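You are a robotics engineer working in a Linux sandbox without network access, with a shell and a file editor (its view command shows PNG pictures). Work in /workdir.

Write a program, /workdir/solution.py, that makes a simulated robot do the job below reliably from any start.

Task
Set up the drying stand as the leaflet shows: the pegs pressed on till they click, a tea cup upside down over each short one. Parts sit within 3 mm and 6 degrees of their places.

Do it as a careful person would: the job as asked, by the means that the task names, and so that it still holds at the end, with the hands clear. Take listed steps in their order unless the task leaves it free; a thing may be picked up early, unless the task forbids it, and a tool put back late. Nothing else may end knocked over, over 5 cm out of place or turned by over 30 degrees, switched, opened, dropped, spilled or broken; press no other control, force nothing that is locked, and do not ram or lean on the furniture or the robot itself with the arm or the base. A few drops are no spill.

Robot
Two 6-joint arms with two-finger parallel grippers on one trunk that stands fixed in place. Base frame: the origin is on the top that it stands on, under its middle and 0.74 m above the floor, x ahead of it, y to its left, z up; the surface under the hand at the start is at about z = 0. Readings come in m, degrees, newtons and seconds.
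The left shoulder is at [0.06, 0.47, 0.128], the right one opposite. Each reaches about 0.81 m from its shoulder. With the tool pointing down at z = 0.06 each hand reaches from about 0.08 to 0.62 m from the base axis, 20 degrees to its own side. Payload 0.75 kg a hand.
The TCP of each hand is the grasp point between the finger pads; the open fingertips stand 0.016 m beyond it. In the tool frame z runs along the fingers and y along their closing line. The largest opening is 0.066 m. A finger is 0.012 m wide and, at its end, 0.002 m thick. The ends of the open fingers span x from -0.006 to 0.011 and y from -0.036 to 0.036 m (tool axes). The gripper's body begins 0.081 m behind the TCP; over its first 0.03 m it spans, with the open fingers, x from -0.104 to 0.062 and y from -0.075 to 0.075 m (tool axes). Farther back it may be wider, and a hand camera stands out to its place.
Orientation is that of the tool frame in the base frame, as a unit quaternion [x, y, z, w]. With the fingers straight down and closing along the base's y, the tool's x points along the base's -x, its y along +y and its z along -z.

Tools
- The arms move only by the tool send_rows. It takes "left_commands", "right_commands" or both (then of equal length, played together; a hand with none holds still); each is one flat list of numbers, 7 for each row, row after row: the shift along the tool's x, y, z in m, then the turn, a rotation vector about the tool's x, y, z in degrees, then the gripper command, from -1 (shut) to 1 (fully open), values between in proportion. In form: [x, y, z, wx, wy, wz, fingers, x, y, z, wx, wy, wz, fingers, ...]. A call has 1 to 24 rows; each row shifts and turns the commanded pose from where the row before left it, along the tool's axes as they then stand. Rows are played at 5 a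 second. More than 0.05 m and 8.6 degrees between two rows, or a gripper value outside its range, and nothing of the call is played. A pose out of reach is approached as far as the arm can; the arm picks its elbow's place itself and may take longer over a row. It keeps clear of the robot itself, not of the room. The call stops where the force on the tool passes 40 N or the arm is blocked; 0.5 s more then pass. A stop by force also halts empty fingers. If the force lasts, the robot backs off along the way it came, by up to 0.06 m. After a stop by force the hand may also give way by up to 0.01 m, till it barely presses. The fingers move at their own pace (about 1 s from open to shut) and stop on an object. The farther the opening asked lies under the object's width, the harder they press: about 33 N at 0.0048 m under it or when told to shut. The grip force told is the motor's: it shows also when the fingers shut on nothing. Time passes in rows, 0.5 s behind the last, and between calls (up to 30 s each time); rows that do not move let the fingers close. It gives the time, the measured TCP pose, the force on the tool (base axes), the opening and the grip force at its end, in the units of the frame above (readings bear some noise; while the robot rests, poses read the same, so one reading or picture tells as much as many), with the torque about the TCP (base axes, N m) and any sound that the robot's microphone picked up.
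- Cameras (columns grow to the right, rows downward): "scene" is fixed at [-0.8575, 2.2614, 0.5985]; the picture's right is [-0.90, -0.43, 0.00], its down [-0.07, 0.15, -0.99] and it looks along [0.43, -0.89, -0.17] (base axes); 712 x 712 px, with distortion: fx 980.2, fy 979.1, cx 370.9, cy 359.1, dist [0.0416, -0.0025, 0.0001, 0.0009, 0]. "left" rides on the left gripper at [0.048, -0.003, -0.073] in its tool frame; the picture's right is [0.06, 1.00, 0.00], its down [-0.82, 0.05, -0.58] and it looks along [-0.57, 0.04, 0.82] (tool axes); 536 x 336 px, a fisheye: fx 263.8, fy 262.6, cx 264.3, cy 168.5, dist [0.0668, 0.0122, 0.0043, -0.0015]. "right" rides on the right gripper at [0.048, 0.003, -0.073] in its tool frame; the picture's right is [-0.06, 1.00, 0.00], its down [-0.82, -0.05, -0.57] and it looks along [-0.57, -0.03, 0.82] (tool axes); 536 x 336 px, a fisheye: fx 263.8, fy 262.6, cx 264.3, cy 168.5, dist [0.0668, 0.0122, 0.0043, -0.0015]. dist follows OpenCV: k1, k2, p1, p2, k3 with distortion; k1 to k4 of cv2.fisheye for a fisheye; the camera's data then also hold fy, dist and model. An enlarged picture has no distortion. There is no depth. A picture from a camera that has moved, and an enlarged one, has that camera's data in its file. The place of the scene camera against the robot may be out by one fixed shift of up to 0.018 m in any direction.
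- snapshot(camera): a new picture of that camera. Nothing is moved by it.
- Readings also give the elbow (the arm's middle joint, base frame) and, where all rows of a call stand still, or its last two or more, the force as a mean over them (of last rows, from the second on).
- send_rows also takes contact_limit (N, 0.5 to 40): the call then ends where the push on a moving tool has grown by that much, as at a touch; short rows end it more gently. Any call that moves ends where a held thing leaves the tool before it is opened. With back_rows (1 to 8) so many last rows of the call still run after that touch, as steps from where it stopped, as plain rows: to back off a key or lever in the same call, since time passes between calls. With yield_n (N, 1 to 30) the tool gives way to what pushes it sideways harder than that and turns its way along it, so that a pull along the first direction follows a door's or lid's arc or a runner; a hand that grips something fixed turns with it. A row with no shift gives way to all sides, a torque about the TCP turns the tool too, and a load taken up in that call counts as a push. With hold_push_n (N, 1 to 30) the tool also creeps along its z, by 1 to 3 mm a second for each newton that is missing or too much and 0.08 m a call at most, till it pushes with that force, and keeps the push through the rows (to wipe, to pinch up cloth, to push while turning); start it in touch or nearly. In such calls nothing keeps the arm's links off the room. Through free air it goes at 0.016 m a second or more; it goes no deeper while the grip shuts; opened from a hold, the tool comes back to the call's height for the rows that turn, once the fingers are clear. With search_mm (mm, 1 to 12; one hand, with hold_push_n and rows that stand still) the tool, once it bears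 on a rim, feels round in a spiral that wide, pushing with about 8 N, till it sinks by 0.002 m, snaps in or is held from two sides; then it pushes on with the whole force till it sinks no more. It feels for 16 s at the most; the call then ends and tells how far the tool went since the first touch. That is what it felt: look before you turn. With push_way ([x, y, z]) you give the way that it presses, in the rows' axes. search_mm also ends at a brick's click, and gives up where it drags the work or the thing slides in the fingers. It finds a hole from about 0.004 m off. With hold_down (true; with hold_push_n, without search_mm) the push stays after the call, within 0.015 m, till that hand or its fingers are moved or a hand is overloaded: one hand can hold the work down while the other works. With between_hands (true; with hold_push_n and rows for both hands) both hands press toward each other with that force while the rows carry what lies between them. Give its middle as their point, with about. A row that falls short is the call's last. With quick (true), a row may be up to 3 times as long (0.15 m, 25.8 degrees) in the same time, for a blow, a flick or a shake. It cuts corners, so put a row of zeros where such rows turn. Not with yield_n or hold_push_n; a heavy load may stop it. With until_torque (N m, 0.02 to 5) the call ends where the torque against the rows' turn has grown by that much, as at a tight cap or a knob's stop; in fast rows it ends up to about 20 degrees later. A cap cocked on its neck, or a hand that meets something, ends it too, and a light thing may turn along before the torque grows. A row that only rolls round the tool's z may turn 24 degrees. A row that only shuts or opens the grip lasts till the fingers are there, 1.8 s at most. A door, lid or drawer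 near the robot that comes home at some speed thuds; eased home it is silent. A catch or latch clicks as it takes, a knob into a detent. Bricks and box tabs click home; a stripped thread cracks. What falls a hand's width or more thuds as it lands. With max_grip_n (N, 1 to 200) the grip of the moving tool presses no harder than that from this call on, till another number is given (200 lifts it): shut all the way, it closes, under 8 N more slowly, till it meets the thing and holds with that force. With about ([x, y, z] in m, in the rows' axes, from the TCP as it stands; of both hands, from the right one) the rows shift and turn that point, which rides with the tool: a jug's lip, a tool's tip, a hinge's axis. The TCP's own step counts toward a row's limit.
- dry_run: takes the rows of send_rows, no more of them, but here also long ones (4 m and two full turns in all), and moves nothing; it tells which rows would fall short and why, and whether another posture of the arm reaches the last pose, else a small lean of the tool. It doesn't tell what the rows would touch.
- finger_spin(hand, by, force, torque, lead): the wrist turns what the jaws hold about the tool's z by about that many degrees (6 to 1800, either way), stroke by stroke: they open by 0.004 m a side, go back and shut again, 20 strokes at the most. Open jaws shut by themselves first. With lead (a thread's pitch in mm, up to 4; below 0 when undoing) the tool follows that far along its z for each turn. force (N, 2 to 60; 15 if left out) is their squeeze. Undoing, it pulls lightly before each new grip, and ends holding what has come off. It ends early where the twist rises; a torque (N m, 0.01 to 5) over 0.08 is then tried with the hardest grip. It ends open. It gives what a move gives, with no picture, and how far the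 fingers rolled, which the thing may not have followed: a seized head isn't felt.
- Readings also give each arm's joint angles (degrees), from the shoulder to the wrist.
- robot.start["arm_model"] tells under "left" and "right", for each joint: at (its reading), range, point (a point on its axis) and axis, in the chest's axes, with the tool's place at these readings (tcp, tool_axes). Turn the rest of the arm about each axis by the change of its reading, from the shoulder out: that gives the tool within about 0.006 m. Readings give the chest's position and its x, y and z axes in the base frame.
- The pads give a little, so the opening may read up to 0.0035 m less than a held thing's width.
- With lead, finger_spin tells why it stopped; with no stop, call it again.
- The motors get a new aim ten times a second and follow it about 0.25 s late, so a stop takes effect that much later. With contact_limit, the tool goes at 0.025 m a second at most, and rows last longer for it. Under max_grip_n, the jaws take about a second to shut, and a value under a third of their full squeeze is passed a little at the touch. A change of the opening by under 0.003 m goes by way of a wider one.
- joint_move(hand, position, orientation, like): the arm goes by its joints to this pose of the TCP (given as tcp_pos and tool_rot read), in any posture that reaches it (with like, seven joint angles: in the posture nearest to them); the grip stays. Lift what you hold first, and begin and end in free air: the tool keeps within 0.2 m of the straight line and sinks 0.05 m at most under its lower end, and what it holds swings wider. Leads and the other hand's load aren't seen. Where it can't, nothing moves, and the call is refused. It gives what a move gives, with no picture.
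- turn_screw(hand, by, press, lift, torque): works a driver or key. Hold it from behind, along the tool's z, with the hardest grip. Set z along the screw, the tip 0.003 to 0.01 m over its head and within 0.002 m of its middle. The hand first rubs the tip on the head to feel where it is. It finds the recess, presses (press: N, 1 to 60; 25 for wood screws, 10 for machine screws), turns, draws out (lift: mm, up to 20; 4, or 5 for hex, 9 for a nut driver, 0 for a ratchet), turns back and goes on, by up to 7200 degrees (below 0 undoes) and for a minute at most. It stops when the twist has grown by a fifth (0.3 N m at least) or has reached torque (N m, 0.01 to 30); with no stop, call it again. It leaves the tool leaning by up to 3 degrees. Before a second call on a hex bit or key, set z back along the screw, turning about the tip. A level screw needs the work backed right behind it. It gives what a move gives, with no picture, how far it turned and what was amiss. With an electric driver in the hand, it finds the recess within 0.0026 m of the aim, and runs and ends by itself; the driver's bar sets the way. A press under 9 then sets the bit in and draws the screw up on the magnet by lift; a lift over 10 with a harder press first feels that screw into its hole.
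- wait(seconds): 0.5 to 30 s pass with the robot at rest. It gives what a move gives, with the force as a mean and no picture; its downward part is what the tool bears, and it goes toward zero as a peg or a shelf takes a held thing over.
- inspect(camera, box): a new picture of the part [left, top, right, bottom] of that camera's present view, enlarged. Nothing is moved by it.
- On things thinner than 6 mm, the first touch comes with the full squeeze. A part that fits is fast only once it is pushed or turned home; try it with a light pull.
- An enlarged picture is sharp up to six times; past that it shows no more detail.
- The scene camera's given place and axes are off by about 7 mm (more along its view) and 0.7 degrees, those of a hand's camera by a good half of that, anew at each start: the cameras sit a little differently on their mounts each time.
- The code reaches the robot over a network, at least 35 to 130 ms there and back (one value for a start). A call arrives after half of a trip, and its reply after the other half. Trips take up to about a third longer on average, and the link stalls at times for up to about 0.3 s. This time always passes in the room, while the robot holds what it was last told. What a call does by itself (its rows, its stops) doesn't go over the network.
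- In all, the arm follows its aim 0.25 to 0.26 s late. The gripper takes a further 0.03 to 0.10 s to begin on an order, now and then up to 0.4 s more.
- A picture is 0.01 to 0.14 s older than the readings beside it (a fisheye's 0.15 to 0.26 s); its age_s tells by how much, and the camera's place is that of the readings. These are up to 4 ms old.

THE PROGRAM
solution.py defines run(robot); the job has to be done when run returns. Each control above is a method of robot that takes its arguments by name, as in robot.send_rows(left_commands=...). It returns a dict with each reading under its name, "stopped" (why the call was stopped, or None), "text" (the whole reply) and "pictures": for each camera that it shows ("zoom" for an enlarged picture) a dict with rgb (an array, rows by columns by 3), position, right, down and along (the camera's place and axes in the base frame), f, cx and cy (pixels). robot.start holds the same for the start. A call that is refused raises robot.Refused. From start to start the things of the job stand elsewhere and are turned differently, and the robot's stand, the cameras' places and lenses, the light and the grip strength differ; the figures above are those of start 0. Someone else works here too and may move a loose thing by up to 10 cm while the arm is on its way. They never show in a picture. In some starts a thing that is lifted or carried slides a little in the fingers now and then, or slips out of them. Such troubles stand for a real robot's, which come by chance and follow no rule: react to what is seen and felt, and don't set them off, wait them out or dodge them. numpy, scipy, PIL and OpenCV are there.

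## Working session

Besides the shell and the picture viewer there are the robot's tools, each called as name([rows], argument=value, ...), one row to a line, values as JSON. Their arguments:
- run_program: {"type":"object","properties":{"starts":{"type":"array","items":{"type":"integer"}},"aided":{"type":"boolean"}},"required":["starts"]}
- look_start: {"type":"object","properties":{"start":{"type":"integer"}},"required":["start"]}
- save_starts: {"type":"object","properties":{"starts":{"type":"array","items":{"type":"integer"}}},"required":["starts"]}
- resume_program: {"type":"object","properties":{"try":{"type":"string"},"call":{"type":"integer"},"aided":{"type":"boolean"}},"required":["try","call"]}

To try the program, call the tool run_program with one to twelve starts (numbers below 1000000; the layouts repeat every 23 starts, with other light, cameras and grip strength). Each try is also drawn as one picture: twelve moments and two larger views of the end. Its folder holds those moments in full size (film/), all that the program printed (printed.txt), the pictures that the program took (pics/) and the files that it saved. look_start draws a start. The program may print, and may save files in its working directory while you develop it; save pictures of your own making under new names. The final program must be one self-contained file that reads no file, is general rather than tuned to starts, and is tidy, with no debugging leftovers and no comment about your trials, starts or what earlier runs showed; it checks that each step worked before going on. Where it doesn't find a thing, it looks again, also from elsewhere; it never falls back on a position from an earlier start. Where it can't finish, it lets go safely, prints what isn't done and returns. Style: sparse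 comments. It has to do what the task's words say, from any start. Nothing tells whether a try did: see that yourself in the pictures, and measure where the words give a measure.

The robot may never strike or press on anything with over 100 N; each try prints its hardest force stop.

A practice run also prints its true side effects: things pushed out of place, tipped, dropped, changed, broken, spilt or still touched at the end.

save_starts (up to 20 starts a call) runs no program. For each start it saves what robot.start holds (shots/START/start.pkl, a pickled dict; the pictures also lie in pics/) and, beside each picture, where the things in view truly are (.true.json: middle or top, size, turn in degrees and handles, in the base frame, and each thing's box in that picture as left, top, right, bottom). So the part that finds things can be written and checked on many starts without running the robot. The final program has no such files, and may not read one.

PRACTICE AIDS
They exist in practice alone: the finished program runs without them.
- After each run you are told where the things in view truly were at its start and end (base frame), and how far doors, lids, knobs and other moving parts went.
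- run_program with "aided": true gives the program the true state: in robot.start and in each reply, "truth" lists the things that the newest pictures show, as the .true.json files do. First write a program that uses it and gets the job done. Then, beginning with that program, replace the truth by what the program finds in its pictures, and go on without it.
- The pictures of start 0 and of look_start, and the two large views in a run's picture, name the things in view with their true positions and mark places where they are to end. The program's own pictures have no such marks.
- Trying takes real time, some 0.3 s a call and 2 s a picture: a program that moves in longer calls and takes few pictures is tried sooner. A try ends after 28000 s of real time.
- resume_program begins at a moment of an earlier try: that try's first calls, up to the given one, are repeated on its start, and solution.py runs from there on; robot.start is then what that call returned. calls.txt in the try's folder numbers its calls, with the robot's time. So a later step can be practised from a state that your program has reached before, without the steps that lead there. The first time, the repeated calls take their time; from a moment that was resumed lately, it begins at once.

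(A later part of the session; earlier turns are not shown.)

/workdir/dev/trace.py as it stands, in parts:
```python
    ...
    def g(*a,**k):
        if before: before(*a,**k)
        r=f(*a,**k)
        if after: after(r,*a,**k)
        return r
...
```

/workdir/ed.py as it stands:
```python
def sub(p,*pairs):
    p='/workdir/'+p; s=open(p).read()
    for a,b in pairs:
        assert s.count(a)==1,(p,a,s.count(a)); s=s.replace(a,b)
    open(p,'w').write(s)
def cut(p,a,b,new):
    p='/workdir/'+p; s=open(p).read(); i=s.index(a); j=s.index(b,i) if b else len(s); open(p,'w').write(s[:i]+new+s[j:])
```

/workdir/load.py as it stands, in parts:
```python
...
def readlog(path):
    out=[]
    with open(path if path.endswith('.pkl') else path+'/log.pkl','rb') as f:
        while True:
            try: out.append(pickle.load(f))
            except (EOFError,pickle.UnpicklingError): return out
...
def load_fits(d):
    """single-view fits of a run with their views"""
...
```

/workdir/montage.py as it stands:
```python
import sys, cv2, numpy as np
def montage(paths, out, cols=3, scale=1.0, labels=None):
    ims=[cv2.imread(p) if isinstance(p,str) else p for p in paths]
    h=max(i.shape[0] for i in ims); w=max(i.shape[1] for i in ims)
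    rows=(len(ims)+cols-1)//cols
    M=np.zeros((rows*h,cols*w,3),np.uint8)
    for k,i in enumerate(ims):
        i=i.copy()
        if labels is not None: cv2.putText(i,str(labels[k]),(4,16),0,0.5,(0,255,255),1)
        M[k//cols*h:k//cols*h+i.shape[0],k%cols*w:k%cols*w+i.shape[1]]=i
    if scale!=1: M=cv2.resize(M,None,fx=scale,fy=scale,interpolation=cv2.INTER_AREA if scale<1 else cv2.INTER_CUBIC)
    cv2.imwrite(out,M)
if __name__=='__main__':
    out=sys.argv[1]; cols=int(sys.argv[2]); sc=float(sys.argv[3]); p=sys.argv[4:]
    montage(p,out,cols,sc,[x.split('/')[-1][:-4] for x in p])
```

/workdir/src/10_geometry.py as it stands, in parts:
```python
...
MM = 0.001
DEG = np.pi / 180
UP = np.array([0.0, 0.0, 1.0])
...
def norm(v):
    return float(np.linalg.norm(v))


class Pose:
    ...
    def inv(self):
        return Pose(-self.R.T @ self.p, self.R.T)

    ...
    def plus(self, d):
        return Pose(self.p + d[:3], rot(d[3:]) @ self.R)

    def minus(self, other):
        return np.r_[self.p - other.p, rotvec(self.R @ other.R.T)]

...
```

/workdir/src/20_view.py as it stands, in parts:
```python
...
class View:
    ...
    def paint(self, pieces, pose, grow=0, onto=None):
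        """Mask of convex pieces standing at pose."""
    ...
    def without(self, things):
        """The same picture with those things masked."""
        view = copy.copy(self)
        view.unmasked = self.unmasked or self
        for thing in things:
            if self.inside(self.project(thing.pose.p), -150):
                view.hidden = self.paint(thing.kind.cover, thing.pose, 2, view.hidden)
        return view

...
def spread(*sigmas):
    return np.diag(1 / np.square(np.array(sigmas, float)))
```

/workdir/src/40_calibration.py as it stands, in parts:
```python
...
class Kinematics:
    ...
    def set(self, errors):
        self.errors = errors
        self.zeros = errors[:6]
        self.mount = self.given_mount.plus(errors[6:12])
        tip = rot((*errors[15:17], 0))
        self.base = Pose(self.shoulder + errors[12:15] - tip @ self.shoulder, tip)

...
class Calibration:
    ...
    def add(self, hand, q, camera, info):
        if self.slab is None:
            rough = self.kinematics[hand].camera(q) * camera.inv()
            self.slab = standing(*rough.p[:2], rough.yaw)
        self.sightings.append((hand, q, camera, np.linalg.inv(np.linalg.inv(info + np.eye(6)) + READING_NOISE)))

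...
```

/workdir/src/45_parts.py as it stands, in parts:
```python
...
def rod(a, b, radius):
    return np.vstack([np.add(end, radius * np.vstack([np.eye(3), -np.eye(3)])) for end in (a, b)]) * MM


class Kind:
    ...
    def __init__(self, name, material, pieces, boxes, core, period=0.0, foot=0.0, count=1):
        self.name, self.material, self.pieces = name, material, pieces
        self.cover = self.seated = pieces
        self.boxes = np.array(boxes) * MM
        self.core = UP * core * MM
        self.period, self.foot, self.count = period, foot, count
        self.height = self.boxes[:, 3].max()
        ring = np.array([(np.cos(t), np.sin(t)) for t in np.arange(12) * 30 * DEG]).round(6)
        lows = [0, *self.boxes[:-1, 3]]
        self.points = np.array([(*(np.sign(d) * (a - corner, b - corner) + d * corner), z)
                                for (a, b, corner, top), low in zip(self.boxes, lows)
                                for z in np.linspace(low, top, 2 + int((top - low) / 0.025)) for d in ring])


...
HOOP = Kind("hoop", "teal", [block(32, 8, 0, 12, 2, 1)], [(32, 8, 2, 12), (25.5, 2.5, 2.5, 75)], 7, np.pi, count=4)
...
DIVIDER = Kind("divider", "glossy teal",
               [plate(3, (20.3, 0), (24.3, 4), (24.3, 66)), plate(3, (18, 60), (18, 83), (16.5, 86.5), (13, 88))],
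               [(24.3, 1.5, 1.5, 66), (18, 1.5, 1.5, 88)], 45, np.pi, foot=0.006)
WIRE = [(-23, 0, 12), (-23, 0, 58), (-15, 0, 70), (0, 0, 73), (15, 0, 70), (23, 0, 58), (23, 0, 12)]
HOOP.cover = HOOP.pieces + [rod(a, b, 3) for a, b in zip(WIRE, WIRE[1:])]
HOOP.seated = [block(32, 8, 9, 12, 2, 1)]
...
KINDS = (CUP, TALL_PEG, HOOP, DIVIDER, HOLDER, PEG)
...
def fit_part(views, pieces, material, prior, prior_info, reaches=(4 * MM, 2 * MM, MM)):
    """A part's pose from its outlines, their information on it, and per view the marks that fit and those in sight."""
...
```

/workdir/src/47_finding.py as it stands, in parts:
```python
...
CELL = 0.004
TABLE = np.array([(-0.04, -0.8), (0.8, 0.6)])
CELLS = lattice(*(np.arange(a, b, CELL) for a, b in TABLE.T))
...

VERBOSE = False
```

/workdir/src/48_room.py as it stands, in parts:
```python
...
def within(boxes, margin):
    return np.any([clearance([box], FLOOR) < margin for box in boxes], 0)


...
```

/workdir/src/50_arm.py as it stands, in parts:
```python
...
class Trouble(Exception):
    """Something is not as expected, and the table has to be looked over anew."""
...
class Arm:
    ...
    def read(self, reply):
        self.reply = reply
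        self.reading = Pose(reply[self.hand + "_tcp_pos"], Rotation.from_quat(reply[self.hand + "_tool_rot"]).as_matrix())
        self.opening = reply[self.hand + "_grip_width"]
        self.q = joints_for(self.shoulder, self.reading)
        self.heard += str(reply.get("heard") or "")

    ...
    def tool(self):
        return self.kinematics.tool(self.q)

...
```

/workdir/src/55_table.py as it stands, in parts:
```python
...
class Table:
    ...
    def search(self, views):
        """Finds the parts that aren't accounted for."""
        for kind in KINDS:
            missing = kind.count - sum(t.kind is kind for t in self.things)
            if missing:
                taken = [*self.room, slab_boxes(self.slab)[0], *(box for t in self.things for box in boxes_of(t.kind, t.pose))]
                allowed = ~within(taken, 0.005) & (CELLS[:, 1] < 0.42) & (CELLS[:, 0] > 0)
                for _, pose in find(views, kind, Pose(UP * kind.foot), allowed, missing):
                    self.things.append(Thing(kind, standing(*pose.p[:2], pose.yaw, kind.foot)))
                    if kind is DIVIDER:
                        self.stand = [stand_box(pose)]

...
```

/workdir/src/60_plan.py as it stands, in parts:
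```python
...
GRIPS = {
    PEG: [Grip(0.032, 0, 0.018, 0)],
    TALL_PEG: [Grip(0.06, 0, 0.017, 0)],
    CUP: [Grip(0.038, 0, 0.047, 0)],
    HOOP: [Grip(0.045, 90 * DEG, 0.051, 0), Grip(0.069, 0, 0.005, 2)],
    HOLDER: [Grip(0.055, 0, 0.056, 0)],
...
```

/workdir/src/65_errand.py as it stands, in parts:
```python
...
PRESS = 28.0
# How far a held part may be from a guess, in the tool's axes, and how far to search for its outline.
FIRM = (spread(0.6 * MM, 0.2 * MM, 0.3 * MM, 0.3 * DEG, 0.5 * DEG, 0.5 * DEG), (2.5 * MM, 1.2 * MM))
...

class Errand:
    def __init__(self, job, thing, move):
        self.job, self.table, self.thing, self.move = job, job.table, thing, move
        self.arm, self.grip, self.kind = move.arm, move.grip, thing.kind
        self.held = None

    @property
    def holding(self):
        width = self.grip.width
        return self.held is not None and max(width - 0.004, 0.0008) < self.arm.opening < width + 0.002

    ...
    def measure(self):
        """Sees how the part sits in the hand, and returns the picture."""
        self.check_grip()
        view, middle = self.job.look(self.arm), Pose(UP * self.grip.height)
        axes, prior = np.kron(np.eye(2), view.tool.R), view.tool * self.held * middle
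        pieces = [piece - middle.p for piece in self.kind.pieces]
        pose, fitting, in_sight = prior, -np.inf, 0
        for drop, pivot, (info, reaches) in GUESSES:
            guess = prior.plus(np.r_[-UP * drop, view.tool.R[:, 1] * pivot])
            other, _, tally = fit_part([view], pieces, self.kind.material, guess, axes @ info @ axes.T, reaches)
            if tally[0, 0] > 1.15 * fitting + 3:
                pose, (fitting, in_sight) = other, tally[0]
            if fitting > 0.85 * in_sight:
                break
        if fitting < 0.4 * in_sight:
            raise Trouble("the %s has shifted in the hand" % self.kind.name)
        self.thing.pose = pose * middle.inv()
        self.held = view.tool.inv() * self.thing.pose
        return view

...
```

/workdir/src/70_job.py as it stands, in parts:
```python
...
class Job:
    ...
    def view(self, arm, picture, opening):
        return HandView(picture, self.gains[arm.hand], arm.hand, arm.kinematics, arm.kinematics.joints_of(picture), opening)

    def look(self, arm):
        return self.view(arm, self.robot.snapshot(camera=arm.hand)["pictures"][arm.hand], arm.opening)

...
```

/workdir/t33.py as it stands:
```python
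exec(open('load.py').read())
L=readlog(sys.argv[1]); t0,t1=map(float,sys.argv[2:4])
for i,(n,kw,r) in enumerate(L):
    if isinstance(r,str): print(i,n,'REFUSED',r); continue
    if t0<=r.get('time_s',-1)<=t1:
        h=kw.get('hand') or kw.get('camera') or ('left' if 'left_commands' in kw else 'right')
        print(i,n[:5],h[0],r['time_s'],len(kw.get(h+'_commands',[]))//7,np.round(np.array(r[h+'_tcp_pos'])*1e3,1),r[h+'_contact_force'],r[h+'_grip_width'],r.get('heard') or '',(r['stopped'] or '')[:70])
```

View /workdir/tmp/a.png

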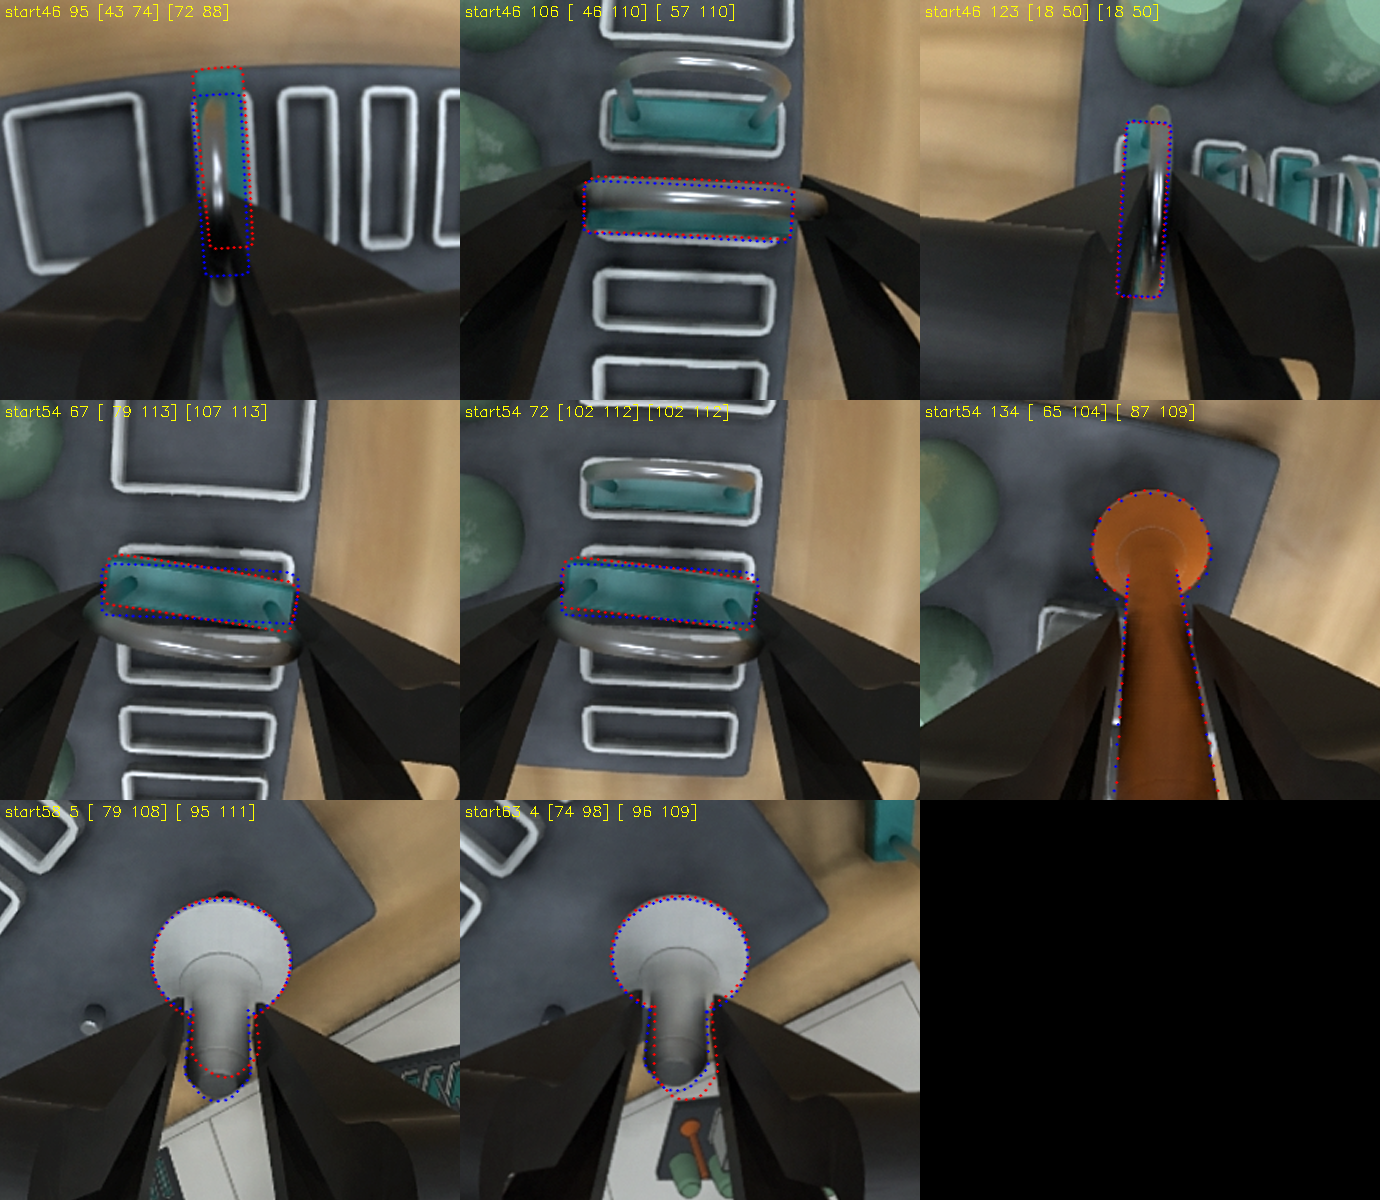

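```bash
cd /workdir; export OMP_NUM_THREADS=1 OPENBLAS_NUM_THREADS=1; python t42.py runs/014_start60 2>&1 | tail -12
```

```text
Traceback (most recent call last):
  File "/workdir/t42.py", line 10, in <module>
    V,c,arms=survey_views(sys.argv[1])
             ~~~~~~~~~~~~^^^^^^^^^^^^^
  File "/workdir/t42.py", line 6, in survey_views
    starts=[i for i in range(len(pics)-23) if all(p[0]=='right' for p in pics[i:i+14]) and all(p[0]=='left' for p in pics[i+14:i+24]) and norm(np.array(pics[i][2]['right_tcp_pos'])-LOOKS['right'][0][:3])<0.05]
                                                                                                                                                        ~~~~~~~~~~^^^^^^^^^^^^^^^^^
KeyError: 'right_tcp_pos'
```

```bash
cd /workdir; export OMP_NUM_THREADS=1 OPENBLAS_NUM_THREADS=1; sed -i "s/norm(np.array(pics\[i\]\[2\]\['right_tcp_pos'\])-LOOKS\['right'\]\[0\]\[:3\])<0.05/norm(arms['right'].kinematics.tool(arms['right'].kinematics.joints_of(pics[i][1])).p-LOOKS['right'][0][:3])<0.05/" t42.py; python t42.py runs/014_start60 2>&1 | tail -12
```

```text
/workdir/t42.py:15: RuntimeWarning: All-NaN slice encountered
  M=np.nan_to_num(np.nanmedian(S,0)); W=np.sum(W,0)
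[ 0.03 -0.63 -0.  ] [0.59 0.35 0.01]
cup [ 0.21 -0.59 -0.  ] [ 0.57 -0.22 -0.  ]
tall peg [ 0.08 -0.59 -0.  ] [ 0.33  0.03 -0.  ]
hoop [ 0.22 -0.03 -0.  ] [0.59 0.3  0.  ]
divider [ 0.12 -0.    0.  ] [0.27 0.22 0.01]
spoon holder [ 0.05 -0.6  -0.  ] [ 0.58 -0.13  0.  ]
short peg [ 0.03 -0.63  0.  ] [0.54 0.35 0.  ]
```

View /workdir/tmp/a.png

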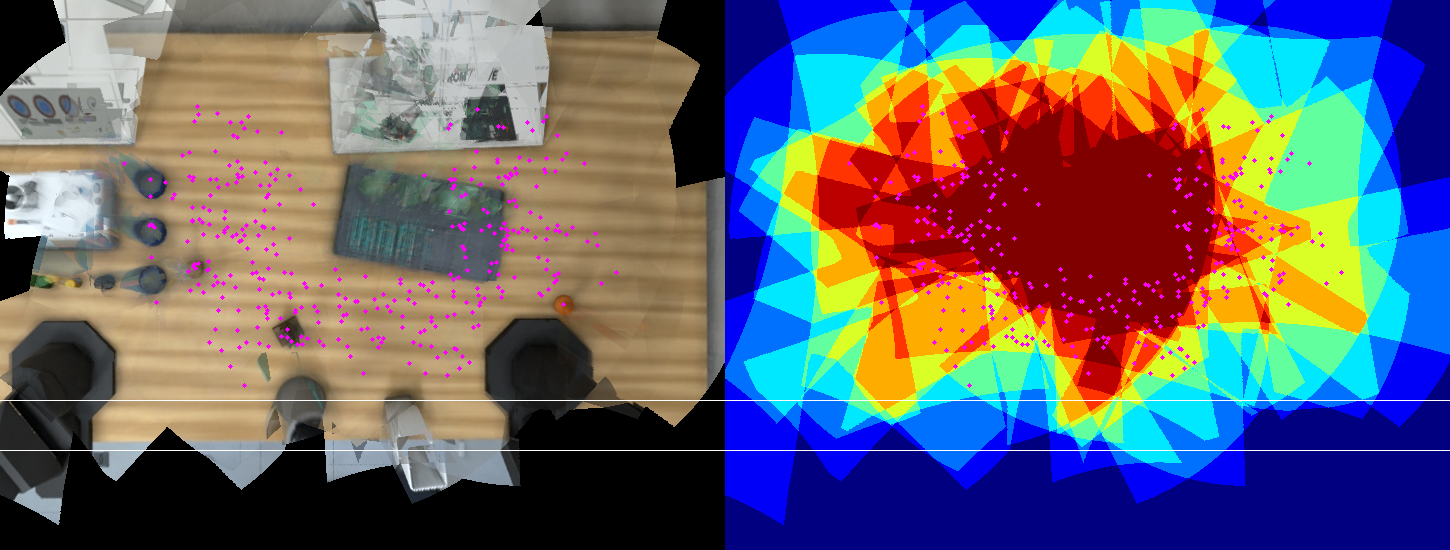

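```bash
cd /workdir; export OMP_NUM_THREADS=1 OPENBLAS_NUM_THREADS=1; python t33.py runs/014_start47 412 419; python t33.py runs/014_start56 408 415; python - <<'E'
exec(open('/workdir/load.py').read())
for d in ('runs/014_start47','runs/014_start56'):
    for n,kw,r in readlog(d):
        if not isinstance(r,str) and r.get('stopped'): print(np.reshape(kw['right_commands'],(-1,7))[:,:3]*1e3, r['text'])
E
grep -l "left the tool" runs/*/trace.txt runs/*/printed.txt; grep -E "PLAN cup|refit cup None [2-9]" runs/014_start56/trace.txt
```

```text
222 send_ r 412.3 6 [435.1 -89.4  65.8] [2.2, 3.4, 6.1] 0.0656  
223 send_ r 413.9 1 [435.7 -90.3  65.1] [0.7, 0.8, 7.9] 0.046  
224 send_ r 416.1 3 [435.5 -90.2  97.4] [4.2, 4.7, 1.3] 0.0  stopped in row 3 (right hand): the held thing left the tool; the comma
225 send_ r 418.1 1 [435.5 -90.2  97.3] [-5.1, -4.7, -3.3] 0.0661  
226 joint r 418.9 0 [434.9 -90.7  97.5] [2.0, 2.3, -0.1] 0.0661  
202 send_ r 408.0 6 [ 412.8 -332.8   48.9] [0.5, 0.8, 5.9] 0.0658  
203 send_ r 409.7 1 [ 413.4 -333.8   47.4] [1.9, 1.6, 6.3] 0.045  
204 send_ r 411.9 3 [ 415.3 -332.    79.4] [4.4, 1.4, 2.8] 0.0  stopped in row 3 (right hand): the held thing left the tool; the comma
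205 send_ r 413.5 1 [ 415.2 -332.1   79.3] [1.9, 1.9, -0.5] 0.066  
206 joint r 414.4 0 [ 415.2 -332.1   79.3] [-2.3, -1.9, -2.5] 0.066  
[[ -9.83   0.11 -33.27]
 [ -2.61  -0.1  -14.79]
 [ -1.3   -0.06  -7.4 ]] time_s: 416.1
left_tcp_pos: [0.3026, 0.4461, 0.3138]
left_tool_rot: [0.034, 0.999, 0.006, 0.028]
left_contact_force: [0.1, 1.3, 0.0]
left_wrist_torque: [0.01, 0.02, -0.01]
left_grip_width: 0.0396
left_gripper_force: 0.0
left_joint angles: [6.3, -21.6, 0.0, 95.3, -0.9, 103.2, 2.1]
left_elbow: [0.0049, 0.4742, 0.4287]
right_tcp_pos: [0.4355, -0.0902, 0.0974]
right_tool_rot: [-0.356, 0.93, 0.031, 0.081]
right_contact_force: [4.2, 4.7, 1.3]
right_wrist_torque: [-0.21, 0.08, 0.0]
right_grip_width: 0.0
right_gripper_force: 22.0
right_joint angles: [45.6, 31.1, 0.0, 70.5, -0.7, 68.6, 3.8]
right_elbow: [0.2038, -0.3217, 0.3545]
right joints allow a turn about the tool's z of: [170.0, -180.0]
chest position: [-0.0001, 0.0002, 0.1281]
chest axes: [[1.0, 0.0, 0.0], [0.0, 1.0, 0.0], [0.0, 0.0, 1.0]]
stopped in row 3 (right hand): the held thing left the tool; the commanded pose is now the measured one
[[-10.81   3.32 -21.52]
 [ -2.97   1.09 -14.79]
 [ -1.48   0.55  -7.39]] time_s: 411.9
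left_tcp_pos: [0.2954, 0.4474, 0.3124]
left_tool_rot: [0.002, 1.0, -0.028, -0.002]
left_contact_force: [-0.6, 0.5, -0.5]
left_wrist_torque: [-0.02, 0.06, -0.03]
left_grip_width: 0.0661
left_gripper_force: 0.0
left_joint angles: [2.7, -21.0, 0.0, 95.0, 3.4, 106.1, 3.4]
left_elbow: [0.0094, 0.4702, 0.4299]
right_tcp_pos: [0.4153, -0.332, 0.0794]
right_tool_rot: [-0.064, 0.992, 0.031, 0.102]
right_contact_force: [4.4, 1.4, 2.8]
right_wrist_torque: [-0.13, 0.3, -0.04]
right_grip_width: 0.0
right_gripper_force: 23.4
right_joint angles: [21.3, 3.6, 0.0, 116.2, -0.1, 48.0, 13.9]
right_elbow: [0.1318, -0.4425, 0.4247]
right joints allow a turn about the tool's z of: [160.0, -190.0]
chest position: [-0.0001, -0.0002, 0.1279]
chest axes: [[1.0, 0.0, 0.0], [0.0, 1.0, 0.0], [0.0, 0.0, 1.0]]
stopped in row 3 (right hand): the held thing left the tool; the commanded pose is now the measured one
runs/014_start47/trace.txt
runs/014_start56/trace.txt
runs/014_start47/printed.txt
runs/014_start56/printed.txt
 PLAN cup right cost 1.0 lean -15 turn 0 [ 0.556 -0.456  0.   ] tilt 0 -> 0 [ 0.441 -0.009  0.02 ] 294.1
 PLAN cup left cost 0.6 lean 24 turn 0 [ 0.442 -0.011  0.02 ] tilt 0 -> 0 [ 0.441 -0.009  0.02 ] 192.3
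 PLAN cup right cost 0.2 lean 12 turn 0 [ 0.411 -0.332  0.   ] tilt 0 -> 1 [ 0.435 -0.087  0.02 ] 368.6
 refit cup None 6 [ -0.1  -0.1  -0.1  -0.   -0.  -10.7] 0.93 786
 refit cup None 7 [-3.4  1.6 -0.1 -0.   0.  -4.8] 0.96 833
 refit cup None 6 [-0.1 -0.  -0.   0.  -0.   6.1] 0.94 665
 PLAN cup right cost 0.2 lean 12 turn 0 [ 0.464 -0.432 -0.   ] tilt 0 -> 1 [ 0.435 -0.087  0.02 ] 484.4
 PLAN cup right cost 0.0 lean 0 turn 0 [ 0.407 -0.33  -0.   ] tilt 0 -> 2 [ 0.43  -0.165  0.02 ] 568.4
 PLAN cup right cost 0.0 lean 0 turn 0 [ 0.321 -0.411 -0.   ] tilt 0 -> 3 [ 0.425 -0.243  0.02 ] 601.3
```

```bash
cd /workdir; cat ed.py; python - <<'E'
from ed import *
sub('src/45_parts.py',
("        self.cover = self.seated = pieces\n","        self.seated, self.wires = pieces, []\n"),
("HOOP.cover = HOOP.pieces + [rod(a, b, 3) for a, b in zip(WIRE, WIRE[1:])]","HOOP.wires = [rod(a, b, 3) for a, b in zip(WIRE, WIRE[1:])]"),
)
sub('src/20_view.py',("self.paint(thing.kind.cover, thing.pose, 2, view.hidden)","self.paint(thing.kind.pieces + thing.kind.wires, thing.pose, 2, view.hidden)"))
cut('src/65_errand.py','# How far a held part may be','AIMS =','''# How far a held part may be from a guess (tool axes), how far to search for its outline, and how much better it must fit.
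FIRM = (spread(0.6 * MM, 0.2 * MM, 0.3 * MM, 0.3 * DEG, 0.5 * DEG, 0.5 * DEG), (2.5 * MM, 1.2 * MM), 0.0)
SLID = (spread(4 * MM, 0.3 * MM, 4 * MM, 0.4 * DEG, 0.6 * DEG, 0.6 * DEG), (7 * MM, 4 * MM, 2 * MM, 1.2 * MM), 0.1)
TURNED = (spread(4 * MM, 0.4 * MM, 4 * MM, DEG, 6 * DEG, 5 * DEG), SLID[1], 0.17)
GUESSES = [(0, 0, FIRM), (0, 0, SLID), (0.009, 0, SLID), (0, 0, TURNED),
           *((drop, pivot * DEG, TURNED) for drop in (0.002, 0.012) for pivot in (-14, 14))]
''')
sub('src/65_errand.py',('''

class Errand:''','''

def fit_held(view, kind, grip, expected):
    """The pose of a held part that may have slid or pivoted, and the share of its outline that fits."""
    view.hidden = view.paint(kind.wires, expected, 1, view.hidden)
    middle, axes = Pose(UP * grip.height), np.kron(np.eye(2), view.tool.R)
    pieces, edge_on = [piece - middle.p for piece in kind.pieces], kind is DIVIDER and not grip.turn
    best = (-np.inf, 0, 0, None)
    for drop, pivot, (info, reaches, margin) in GUESSES[:1] if edge_on else GUESSES:
        guess = (expected * middle).plus(np.r_[-UP * drop, view.tool.R[:, 1] * pivot])
        pose, _, [(fitting, in_sight)] = fit_part([view], pieces, kind.material, guess, axes @ info @ axes.T, reaches)
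        share = fitting / max(in_sight, 1)
        if share - margin > best[0] and fitting >= 1.1 * best[1]:
            best = (share - margin, fitting, share, pose * middle.inv())
        if best[2] > 0.87:
            break
    return best[3], best[2]


class Errand:'''))
cut('src/65_errand.py','        view, middle = self.job.look(self.arm), Pose','        self.held = view.tool.inv() * self.thing.pose','''        view = self.job.look(self.arm)
        pose, share = fit_held(view, self.kind, self.grip, view.tool * self.held)
        if share < 0.4:
            raise Trouble("the %s has shifted in the hand" % self.kind.name)
        self.thing.pose = pose
''')
E
grep -n "cover" src/*.py dev/*.py; sed -n 1,75p src/65_errand.py
```

```text
def sub(p,*pairs):
    p='/workdir/'+p; s=open(p).read()
    for a,b in pairs:
        assert s.count(a)==1,(p,a,s.count(a)); s=s.replace(a,b)
    open(p,'w').write(s)
def cut(p,a,b,new):
    p='/workdir/'+p; s=open(p).read(); i=s.index(a); j=s.index(b,i) if b else len(s); open(p,'w').write(s[:i]+new+s[j:])
# ------------------------------------------------------------ moving one part

# How far above its seat a part is clear of what receives it, and where it has to be in line with it.
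CLEAR = {PEG: 0.012, TALL_PEG: 0.012, CUP: 0.048, HOOP: 0.008, HOLDER: 0.008, DIVIDER: 0.067}
ENTRY = {**CLEAR, CUP: 0.0, DIVIDER: 0.063}
LOOK_OVER = 0.028
PRESS = 28.0
# How far a held part may be from a guess (tool axes), how far to search for its outline, and how much better it must fit.
FIRM = (spread(0.6 * MM, 0.2 * MM, 0.3 * MM, 0.3 * DEG, 0.5 * DEG, 0.5 * DEG), (2.5 * MM, 1.2 * MM), 0.0)
SLID = (spread(4 * MM, 0.3 * MM, 4 * MM, 0.4 * DEG, 0.6 * DEG, 0.6 * DEG), (7 * MM, 4 * MM, 2 * MM, 1.2 * MM), 0.1)
TURNED = (spread(4 * MM, 0.4 * MM, 4 * MM, DEG, 6 * DEG, 5 * DEG), SLID[1], 0.17)
GUESSES = [(0, 0, FIRM), (0, 0, SLID), (0.009, 0, SLID), (0, 0, TURNED),
           *((drop, pivot * DEG, TURNED) for drop in (0.002, 0.012) for pivot in (-14, 14))]
AIMS = np.array([(0, 0, 0)] * 2 + [(np.cos(a), np.sin(a), 0) for a in np.arange(5) * 144 * DEG]) * 0.9 * MM


def fit_held(view, kind, grip, expected):
    """The pose of a held part that may have slid or pivoted, and the share of its outline that fits."""
    view.hidden = view.paint(kind.wires, expected, 1, view.hidden)
    middle, axes = Pose(UP * grip.height), np.kron(np.eye(2), view.tool.R)
    pieces, edge_on = [piece - middle.p for piece in kind.pieces], kind is DIVIDER and not grip.turn
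    best = (-np.inf, 0, 0, None)
    for drop, pivot, (info, reaches, margin) in GUESSES[:1] if edge_on else GUESSES:
        guess = (expected * middle).plus(np.r_[-UP * drop, view.tool.R[:, 1] * pivot])
        pose, _, [(fitting, in_sight)] = fit_part([view], pieces, kind.material, guess, axes @ info @ axes.T, reaches)
        share = fitting / max(in_sight, 1)
        if share - margin > best[0] and fitting >= 1.1 * best[1]:
            best = (share - margin, fitting, share, pose * middle.inv())
        if best[2] > 0.87:
            break
    return best[3], best[2]


class Errand:
    def __init__(self, job, thing, move):
        self.job, self.table, self.thing, self.move = job, job.table, thing, move
        self.arm, self.grip, self.kind = move.arm, move.grip, thing.kind
        self.held = None

    @property
    def holding(self):
        width = self.grip.width
        return self.held is not None and max(width - 0.004, 0.0008) < self.arm.opening < width + 0.002

    def check_grip(self):
        if not self.holding:
            raise Trouble("the %s is not between the fingers" % self.kind.name)

    def pick(self):
        arm, thing, lean = self.arm, self.thing, self.move.lean
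        arm.gap = gap_for(self.grip)
        self.job.travel(arm, backed_off(grasp_pose(self.move.source, self.grip, lean)))
        view = self.job.look(arm)
        thing.pose = self.move.source
        part, share, _ = self.table.refit([view], thing)
        if share < 0.45 or norm(part.p - thing.pose.p) > 0.005:
            raise Trouble("the %s is no longer where it was" % self.kind.name)
        near = [t for t in self.table.things if t.place is None and t is not thing and norm(t.pose.p - part.p) < 0.18]
        if not self.job.just_surveyed and any(self.table.gone(view, t) for t in near):
            raise Trouble("a part near the %s has been moved" % self.kind.name)
        self.job.just_surveyed = False
        thing.pose = part if self.kind.period else Pose(part.p, thing.pose.R)
        self.close_on(thing.pose)
        arm.straight(arm.tool.moved(z=0.03))

    def close_on(self, part):
        arm, tool = self.arm, grasp_pose(part, self.grip, self.move.lean)
        arm.straight(tool.moved(z=MM))
        arm.align(Pose(), tool, 1.3 * MM)
        if arm.tool.p[2] > tool.p[2] + 2.5 * MM and arm.lower(Pose(), tool.moved(z=MM)) > 4 * MM:
            raise Trouble("the fingers met something at the " + self.kind.name)
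        arm.fingers(0)
        held = arm.tool.inv() * part
        self.held = held.moved(y=-held(UP * self.grip.height)[1])
        self.check_grip()
```

```bash
cd /workdir; export OMP_NUM_THREADS=1 OPENBLAS_NUM_THREADS=1; cat > t43.py <<'E'
# in-hand fits: behaviour without and with made-up slides
exec(open('load.py').read())
import collections
def cases(run):
    for d in sorted(glob.glob('runs/%s_start*'%run)):
        F,c=load_fits(d); seen=set()
        for f in F:
            low=np.vstack(f['pieces'])[:,2].min()
            if low<-0.02 and f['pic'] not in seen:
                seen.add(f['pic']); kind=next(k for k in KINDS if k.material==f['material'])
                grip=min(GRIPS[kind],key=lambda g:abs(g.height+low-np.vstack(kind.pieces)[:,2].min()))
                yield d[-7:],kind,grip,f['view'],f['prior']*Pose(-UP*grip.height)
if __name__=='__main__':
  res=collections.defaultdict(list); rng=np.random.default_rng(0)
  for name,kind,grip,view,exp in cases(sys.argv[1]):
    v=view(); pose,share=fit_held(v,kind,grip,exp); m=Pose(UP*grip.height)
    d=(v.tool.inv()*pose*m).minus(v.tool.inv()*exp*m)*([1e3]*3+[1/DEG]*3)
    res[kind.name,round(grip.turn),'share'].append(share)
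    if np.abs(d[:3]).max()>2.5 or np.abs(d[3:]).max()>3 or share<0.5: print(name,kind.name,grip.turn,d.round(1),'%.2f'%share)
    elif len(sys.argv)>2:
        for tag,drop,piv in (('drop3',0.003,0),('drop7',0.007,0),('piv5',0.002,5),('piv10',0.004,10)):
            e=(pose*m).plus(np.r_[UP*drop,v.tool.R[:,1]*piv*DEG*rng.choice([-1,1])])*m.inv()
            p,s=fit_held(view(),kind,grip,e)
            res[kind.name,round(grip.turn),tag].append((norm((p.p-pose.p)[:2])*1e3,abs(p.p[2]-pose.p[2])*1e3,s))
  for k in sorted(res):
    a=np.array(res[k])
    print(k,len(a),np.percentile(a,[0,10,50]).round(2) if a.ndim==1 else 'xy med %.1f p90 %.1f | z med %.1f p90 %.1f | lost %.2f'%(*np.percentile(a[:,0],[50,90]),*np.percentile(a[:,1],[50,90]),(a[:,2]<0.4).mean()))
E
time python t43.py 014 p
```

```text
start46 hoop 0 [-2.1  0.3  2.5 -1.1  9.7 -1.4] 1.00
start53 short peg 0 [ 1.9  0.3 -1.2 -0.5  0.1  0.8] 0.48
start54 hoop 1.5707963267948966 [-1.4  0.3  2.7 -1.7  0.4  6.1] 0.95
start54 hoop 1.5707963267948966 [-0.1  0.2  0.4 -1.  -0.   4.3] 0.93
start54 tall peg 0 [-0.1  0.2  5.5  0.1 -0.   0. ] 0.80
('cup', 0, 'drop3') 61 xy med 0.1 p90 0.3 | z med 1.1 p90 1.5 | lost 0.00
('cup', 0, 'drop7') 61 xy med 0.1 p90 0.3 | z med 0.2 p90 0.7 | lost 0.00
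('cup', 0, 'piv10') 61 xy med 0.2 p90 1.1 | z med 1.2 p90 5.0 | lost 0.00
('cup', 0, 'piv5') 61 xy med 0.4 p90 1.1 | z med 0.5 p90 1.7 | lost 0.00
('cup', 0, 'share') 61 [0.6  0.69 0.79]
('divider', 0, 'drop3') 15 xy med 0.3 p90 1.2 | z med 2.6 p90 3.0 | lost 0.00
('divider', 0, 'drop7') 15 xy med 0.6 p90 1.2 | z med 6.9 p90 7.1 | lost 0.00
('divider', 0, 'piv10') 15 xy med 12.4 p90 13.7 | z med 5.0 p90 5.3 | lost 0.00
('divider', 0, 'piv5') 15 xy med 6.5 p90 7.2 | z med 2.0 p90 2.4 | lost 0.00
('divider', 0, 'share') 15 [0.59 0.62 0.71]
('hoop', 0, 'drop3') 7 xy med 0.7 p90 1.3 | z med 2.7 p90 3.0 | lost 0.00
('hoop', 0, 'drop7') 7 xy med 0.4 p90 1.5 | z med 6.6 p90 6.8 | lost 0.00
('hoop', 0, 'piv10') 7 xy med 11.4 p90 12.0 | z med 4.2 p90 5.0 | lost 0.14
('hoop', 0, 'piv5') 7 xy med 5.4 p90 5.8 | z med 1.9 p90 3.6 | lost 0.00
('hoop', 0, 'share') 8 [0.72 0.88 1.  ]
('hoop', 2, 'drop3') 47 xy med 0.6 p90 1.0 | z med 1.7 p90 2.7 | lost 0.00
('hoop', 2, 'drop7') 47 xy med 0.2 p90 0.7 | z med 0.4 p90 6.5 | lost 0.00
('hoop', 2, 'piv10') 47 xy med 0.8 p90 1.4 | z med 0.6 p90 4.5 | lost 0.04
('hoop', 2, 'piv5') 47 xy med 0.6 p90 1.4 | z med 1.0 p90 1.9 | lost 0.02
('hoop', 2, 'share') 49 [0.59 0.69 0.98]
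('short peg', 0, 'drop3') 57 xy med 0.3 p90 0.5 | z med 1.9 p90 2.2 | lost 0.00
('short peg', 0, 'drop7') 57 xy med 0.0 p90 0.8 | z med 0.2 p90 1.0 | lost 0.00
('short peg', 0, 'piv10') 57 xy med 0.1 p90 1.1 | z med 0.3 p90 1.8 | lost 0.00
('short peg', 0, 'piv5') 57 xy med 0.1 p90 0.8 | z med 1.9 p90 2.6 | lost 0.00
('short peg', 0, 'share') 58 [0.48 0.77 0.89]
('spoon holder', 0, 'drop3') 10 xy med 0.1 p90 0.2 | z med 0.3 p90 0.4 | lost 0.00
('spoon holder', 0, 'drop7') 10 xy med 0.1 p90 0.7 | z med 0.0 p90 0.3 | lost 0.00
('spoon holder', 0, 'piv10') 10 xy med 0.2 p90 5.2 | z med 0.0 p90 2.2 | lost 0.00
('spoon holder', 0, 'piv5') 10 xy med 0.2 p90 0.6 | z med 0.1 p90 0.2 | lost 0.00
('spoon holder', 0, 'share') 10 [0.78 0.78 0.86]
('tall peg', 0, 'drop3') 13 xy med 0.1 p90 0.4 | z med 0.4 p90 2.8 | lost 0.00
('tall peg', 0, 'drop7') 13 xy med 0.0 p90 0.1 | z med 0.2 p90 0.4 | lost 0.00
('tall peg', 0, 'piv10') 13 xy med 0.1 p90 0.2 | z med 0.4 p90 0.8 | lost 0.00
('tall peg', 0, 'piv5') 13 xy med 0.1 p90 0.3 | z med 1.5 p90 2.2 | lost 0.00
('tall peg', 0, 'share') 14 [0.65 0.69 0.73]
real	3m35.501s
user	3m27.687s
sys	0m1.284s
```

```bash
cd /workdir; export OMP_NUM_THREADS=1 OPENBLAS_NUM_THREADS=1; cat t32.py fake.py; python - <<'E'
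from ed import *
sub('src/47_finding.py',("TABLE = np.array([(-0.04, -0.8), (0.8, 0.6)])","TABLE = np.array([(-0.068, -0.8), (0.8, 0.6)])"),("\n\nVERBOSE = False\n","\n"))
sub('src/55_table.py',("allowed = ~within(taken, 0.005) & (CELLS[:, 1] < 0.42) & (CELLS[:, 0] > 0)","allowed = ~within(taken, 0.005) & (CELLS[:, 1] < 0.46)"))
E
tail -5 src/47_finding.py; head -4 src/48_room.py
```

```text
exec(open('load.py').read())
cv2.setNumThreads(1)
import resource
for st in map(int,sys.argv[1:]):
    arms,K,views,gains,slab,L=load_survey(st,False); del L; t=time.process_time()
    tb=Table(); tb.update(views,K); t1=time.process_time()
    old=load_found(st); d=[min([norm(p.p-t.pose.p) for t in tb.things if t.kind is k]+[1]) for k,p in old]
    print(st,len(tb.things),'%.1f mm'%(1e3*max(d)),len(tb.foreign),'%.0fs'%(t1-t),resource.getrusage(0).ru_maxrss//1000,'MB',flush=True)
    pickle.dump(dict(gains=gains,slab=(tb.slab.p,tb.slab.R),room=tb.room,foreign=tb.foreign,stand=tb.stand,things=[(t.kind.name,t.pose.p,t.pose.R,t.place) for t in tb.things],**{h:K[h].errors for h in HANDS}),open(f'tmp/state{st}.pkl','wb'))
"""Dry run with a fake robot: checks rows' limits and travel scores without pictures."""
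exec(open('load.py').read())
class Fake:
    class Refused(Exception): pass
    def __init__(s,start):
        s.start=start; s.t=0; s.cmd={h:reading(start,h) for h in HANDS}; s.w={h:0.066 for h in HANDS}
    def reply(s):
        r={'stopped':None,'time_s':round(s.t,1),'text':''}
        for h in HANDS:
            q=joints_for(SH[h],s.cmd[h]); P=chain(SH[h],q-sag_and_play(q)[0])[0]
            r[h+'_tcp_pos']=P.p; r[h+'_tool_rot']=Rotation.from_matrix(P.R).as_quat(); r[h+'_grip_width']=s.w[h]; r[h+'_joint angles']=None
        return r
    def joint_move(s,hand,position,orientation,like): s.cmd[hand]=Pose(position,Rotation.from_quat(orientation).as_matrix()); return s.reply()
    def send_rows(s,**kw):
        (k,v),=kw.items(); h=k.split('_')[0]; v=np.reshape(v,(-1,7)); assert len(v)<=24
        for row in v:
            assert norm(row[:3])<=0.05 and norm(row[3:6])<=8.6 and abs(row[6])<=1
            s.cmd[h]=s.cmd[h]*Pose(row[:3],rot(row[3:6]*DEG)); s.w[h]=(row[6]+1)*0.033
        s.t+=0.2*len(v)+0.6; return s.reply()
    def snapshot(s,camera): return {'pictures':{camera:None}}
def set_state(job,c):
    tb=job.table; tb.slab=Pose(*c['slab']); tb.room=c['room']; tb.foreign=c['foreign']; tb.stand=c['stand']; job.gains=c['gains']; tb.things=[]
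    for a in job.arms: a.kinematics.set(c[a.hand])
    for n,p,R,place in c['things']: tb.things.append(Thing(KN[n],Pose(p,R))); tb.things[-1].place=place
def make_job(st,known=True):
    with open(survey_dir(st)+'/log.pkl','rb') as f: start=pickle.load(f)[2]
    job=Job(Fake(start))
    if known: set_state(job,pickle.load(open(f'/workdir/tmp/state{st}.pkl','rb')))
    return job
if __name__=='__main__':
  for st in map(int,sys.argv[1:]):
    true=make_job(st); job=make_job(st,False); job.gains=true.gains; job.view=lambda *a:None; boxes=true.table.obstacles(); worst=[]
    f=Arm.follow
    def follow(a,path,still=0):
        ta=true.arms[HANDS.index(a.hand)]; worst.append((round(room_for(ta,[ta.kinematics.tool(q) for q in path],0.066,boxes),3),a.hand,len(worst))); f(a,path,still)
    Arm.follow=follow
    for a in job.arms[::-1]: job.look_round(a,LOOKS[a.hand])
    job.use(None); Arm.follow=f
    o='%d survey %.0f s %s | '%(st,job.robot.t,sorted(worst)[:2]); job=true; t=time.process_time()
    for kind in ORDER:
        while job.table.vacant(kind):
            thing,m,place=plan(job.arms,job.table,kind); o+=' %s%s%.0f'%('' if place is not None else 'RELAY-',m.arm.hand[0],m.cost)
            thing.place=place; thing.pose=m.target
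    print(o,'%.0f s'%(time.process_time()-t),flush=True)
        if quality > 0.5 and all(norm(pose.p - other.p) > 0.015 for _, other in found):
            found.append((quality, pose))
            likely[(clearance(boxes_of(kind, pose), FLOOR) < 0.012).reshape(CELLS_SHAPE)] = 0
    return found



# ------------------------------------------------------------------- the room
```

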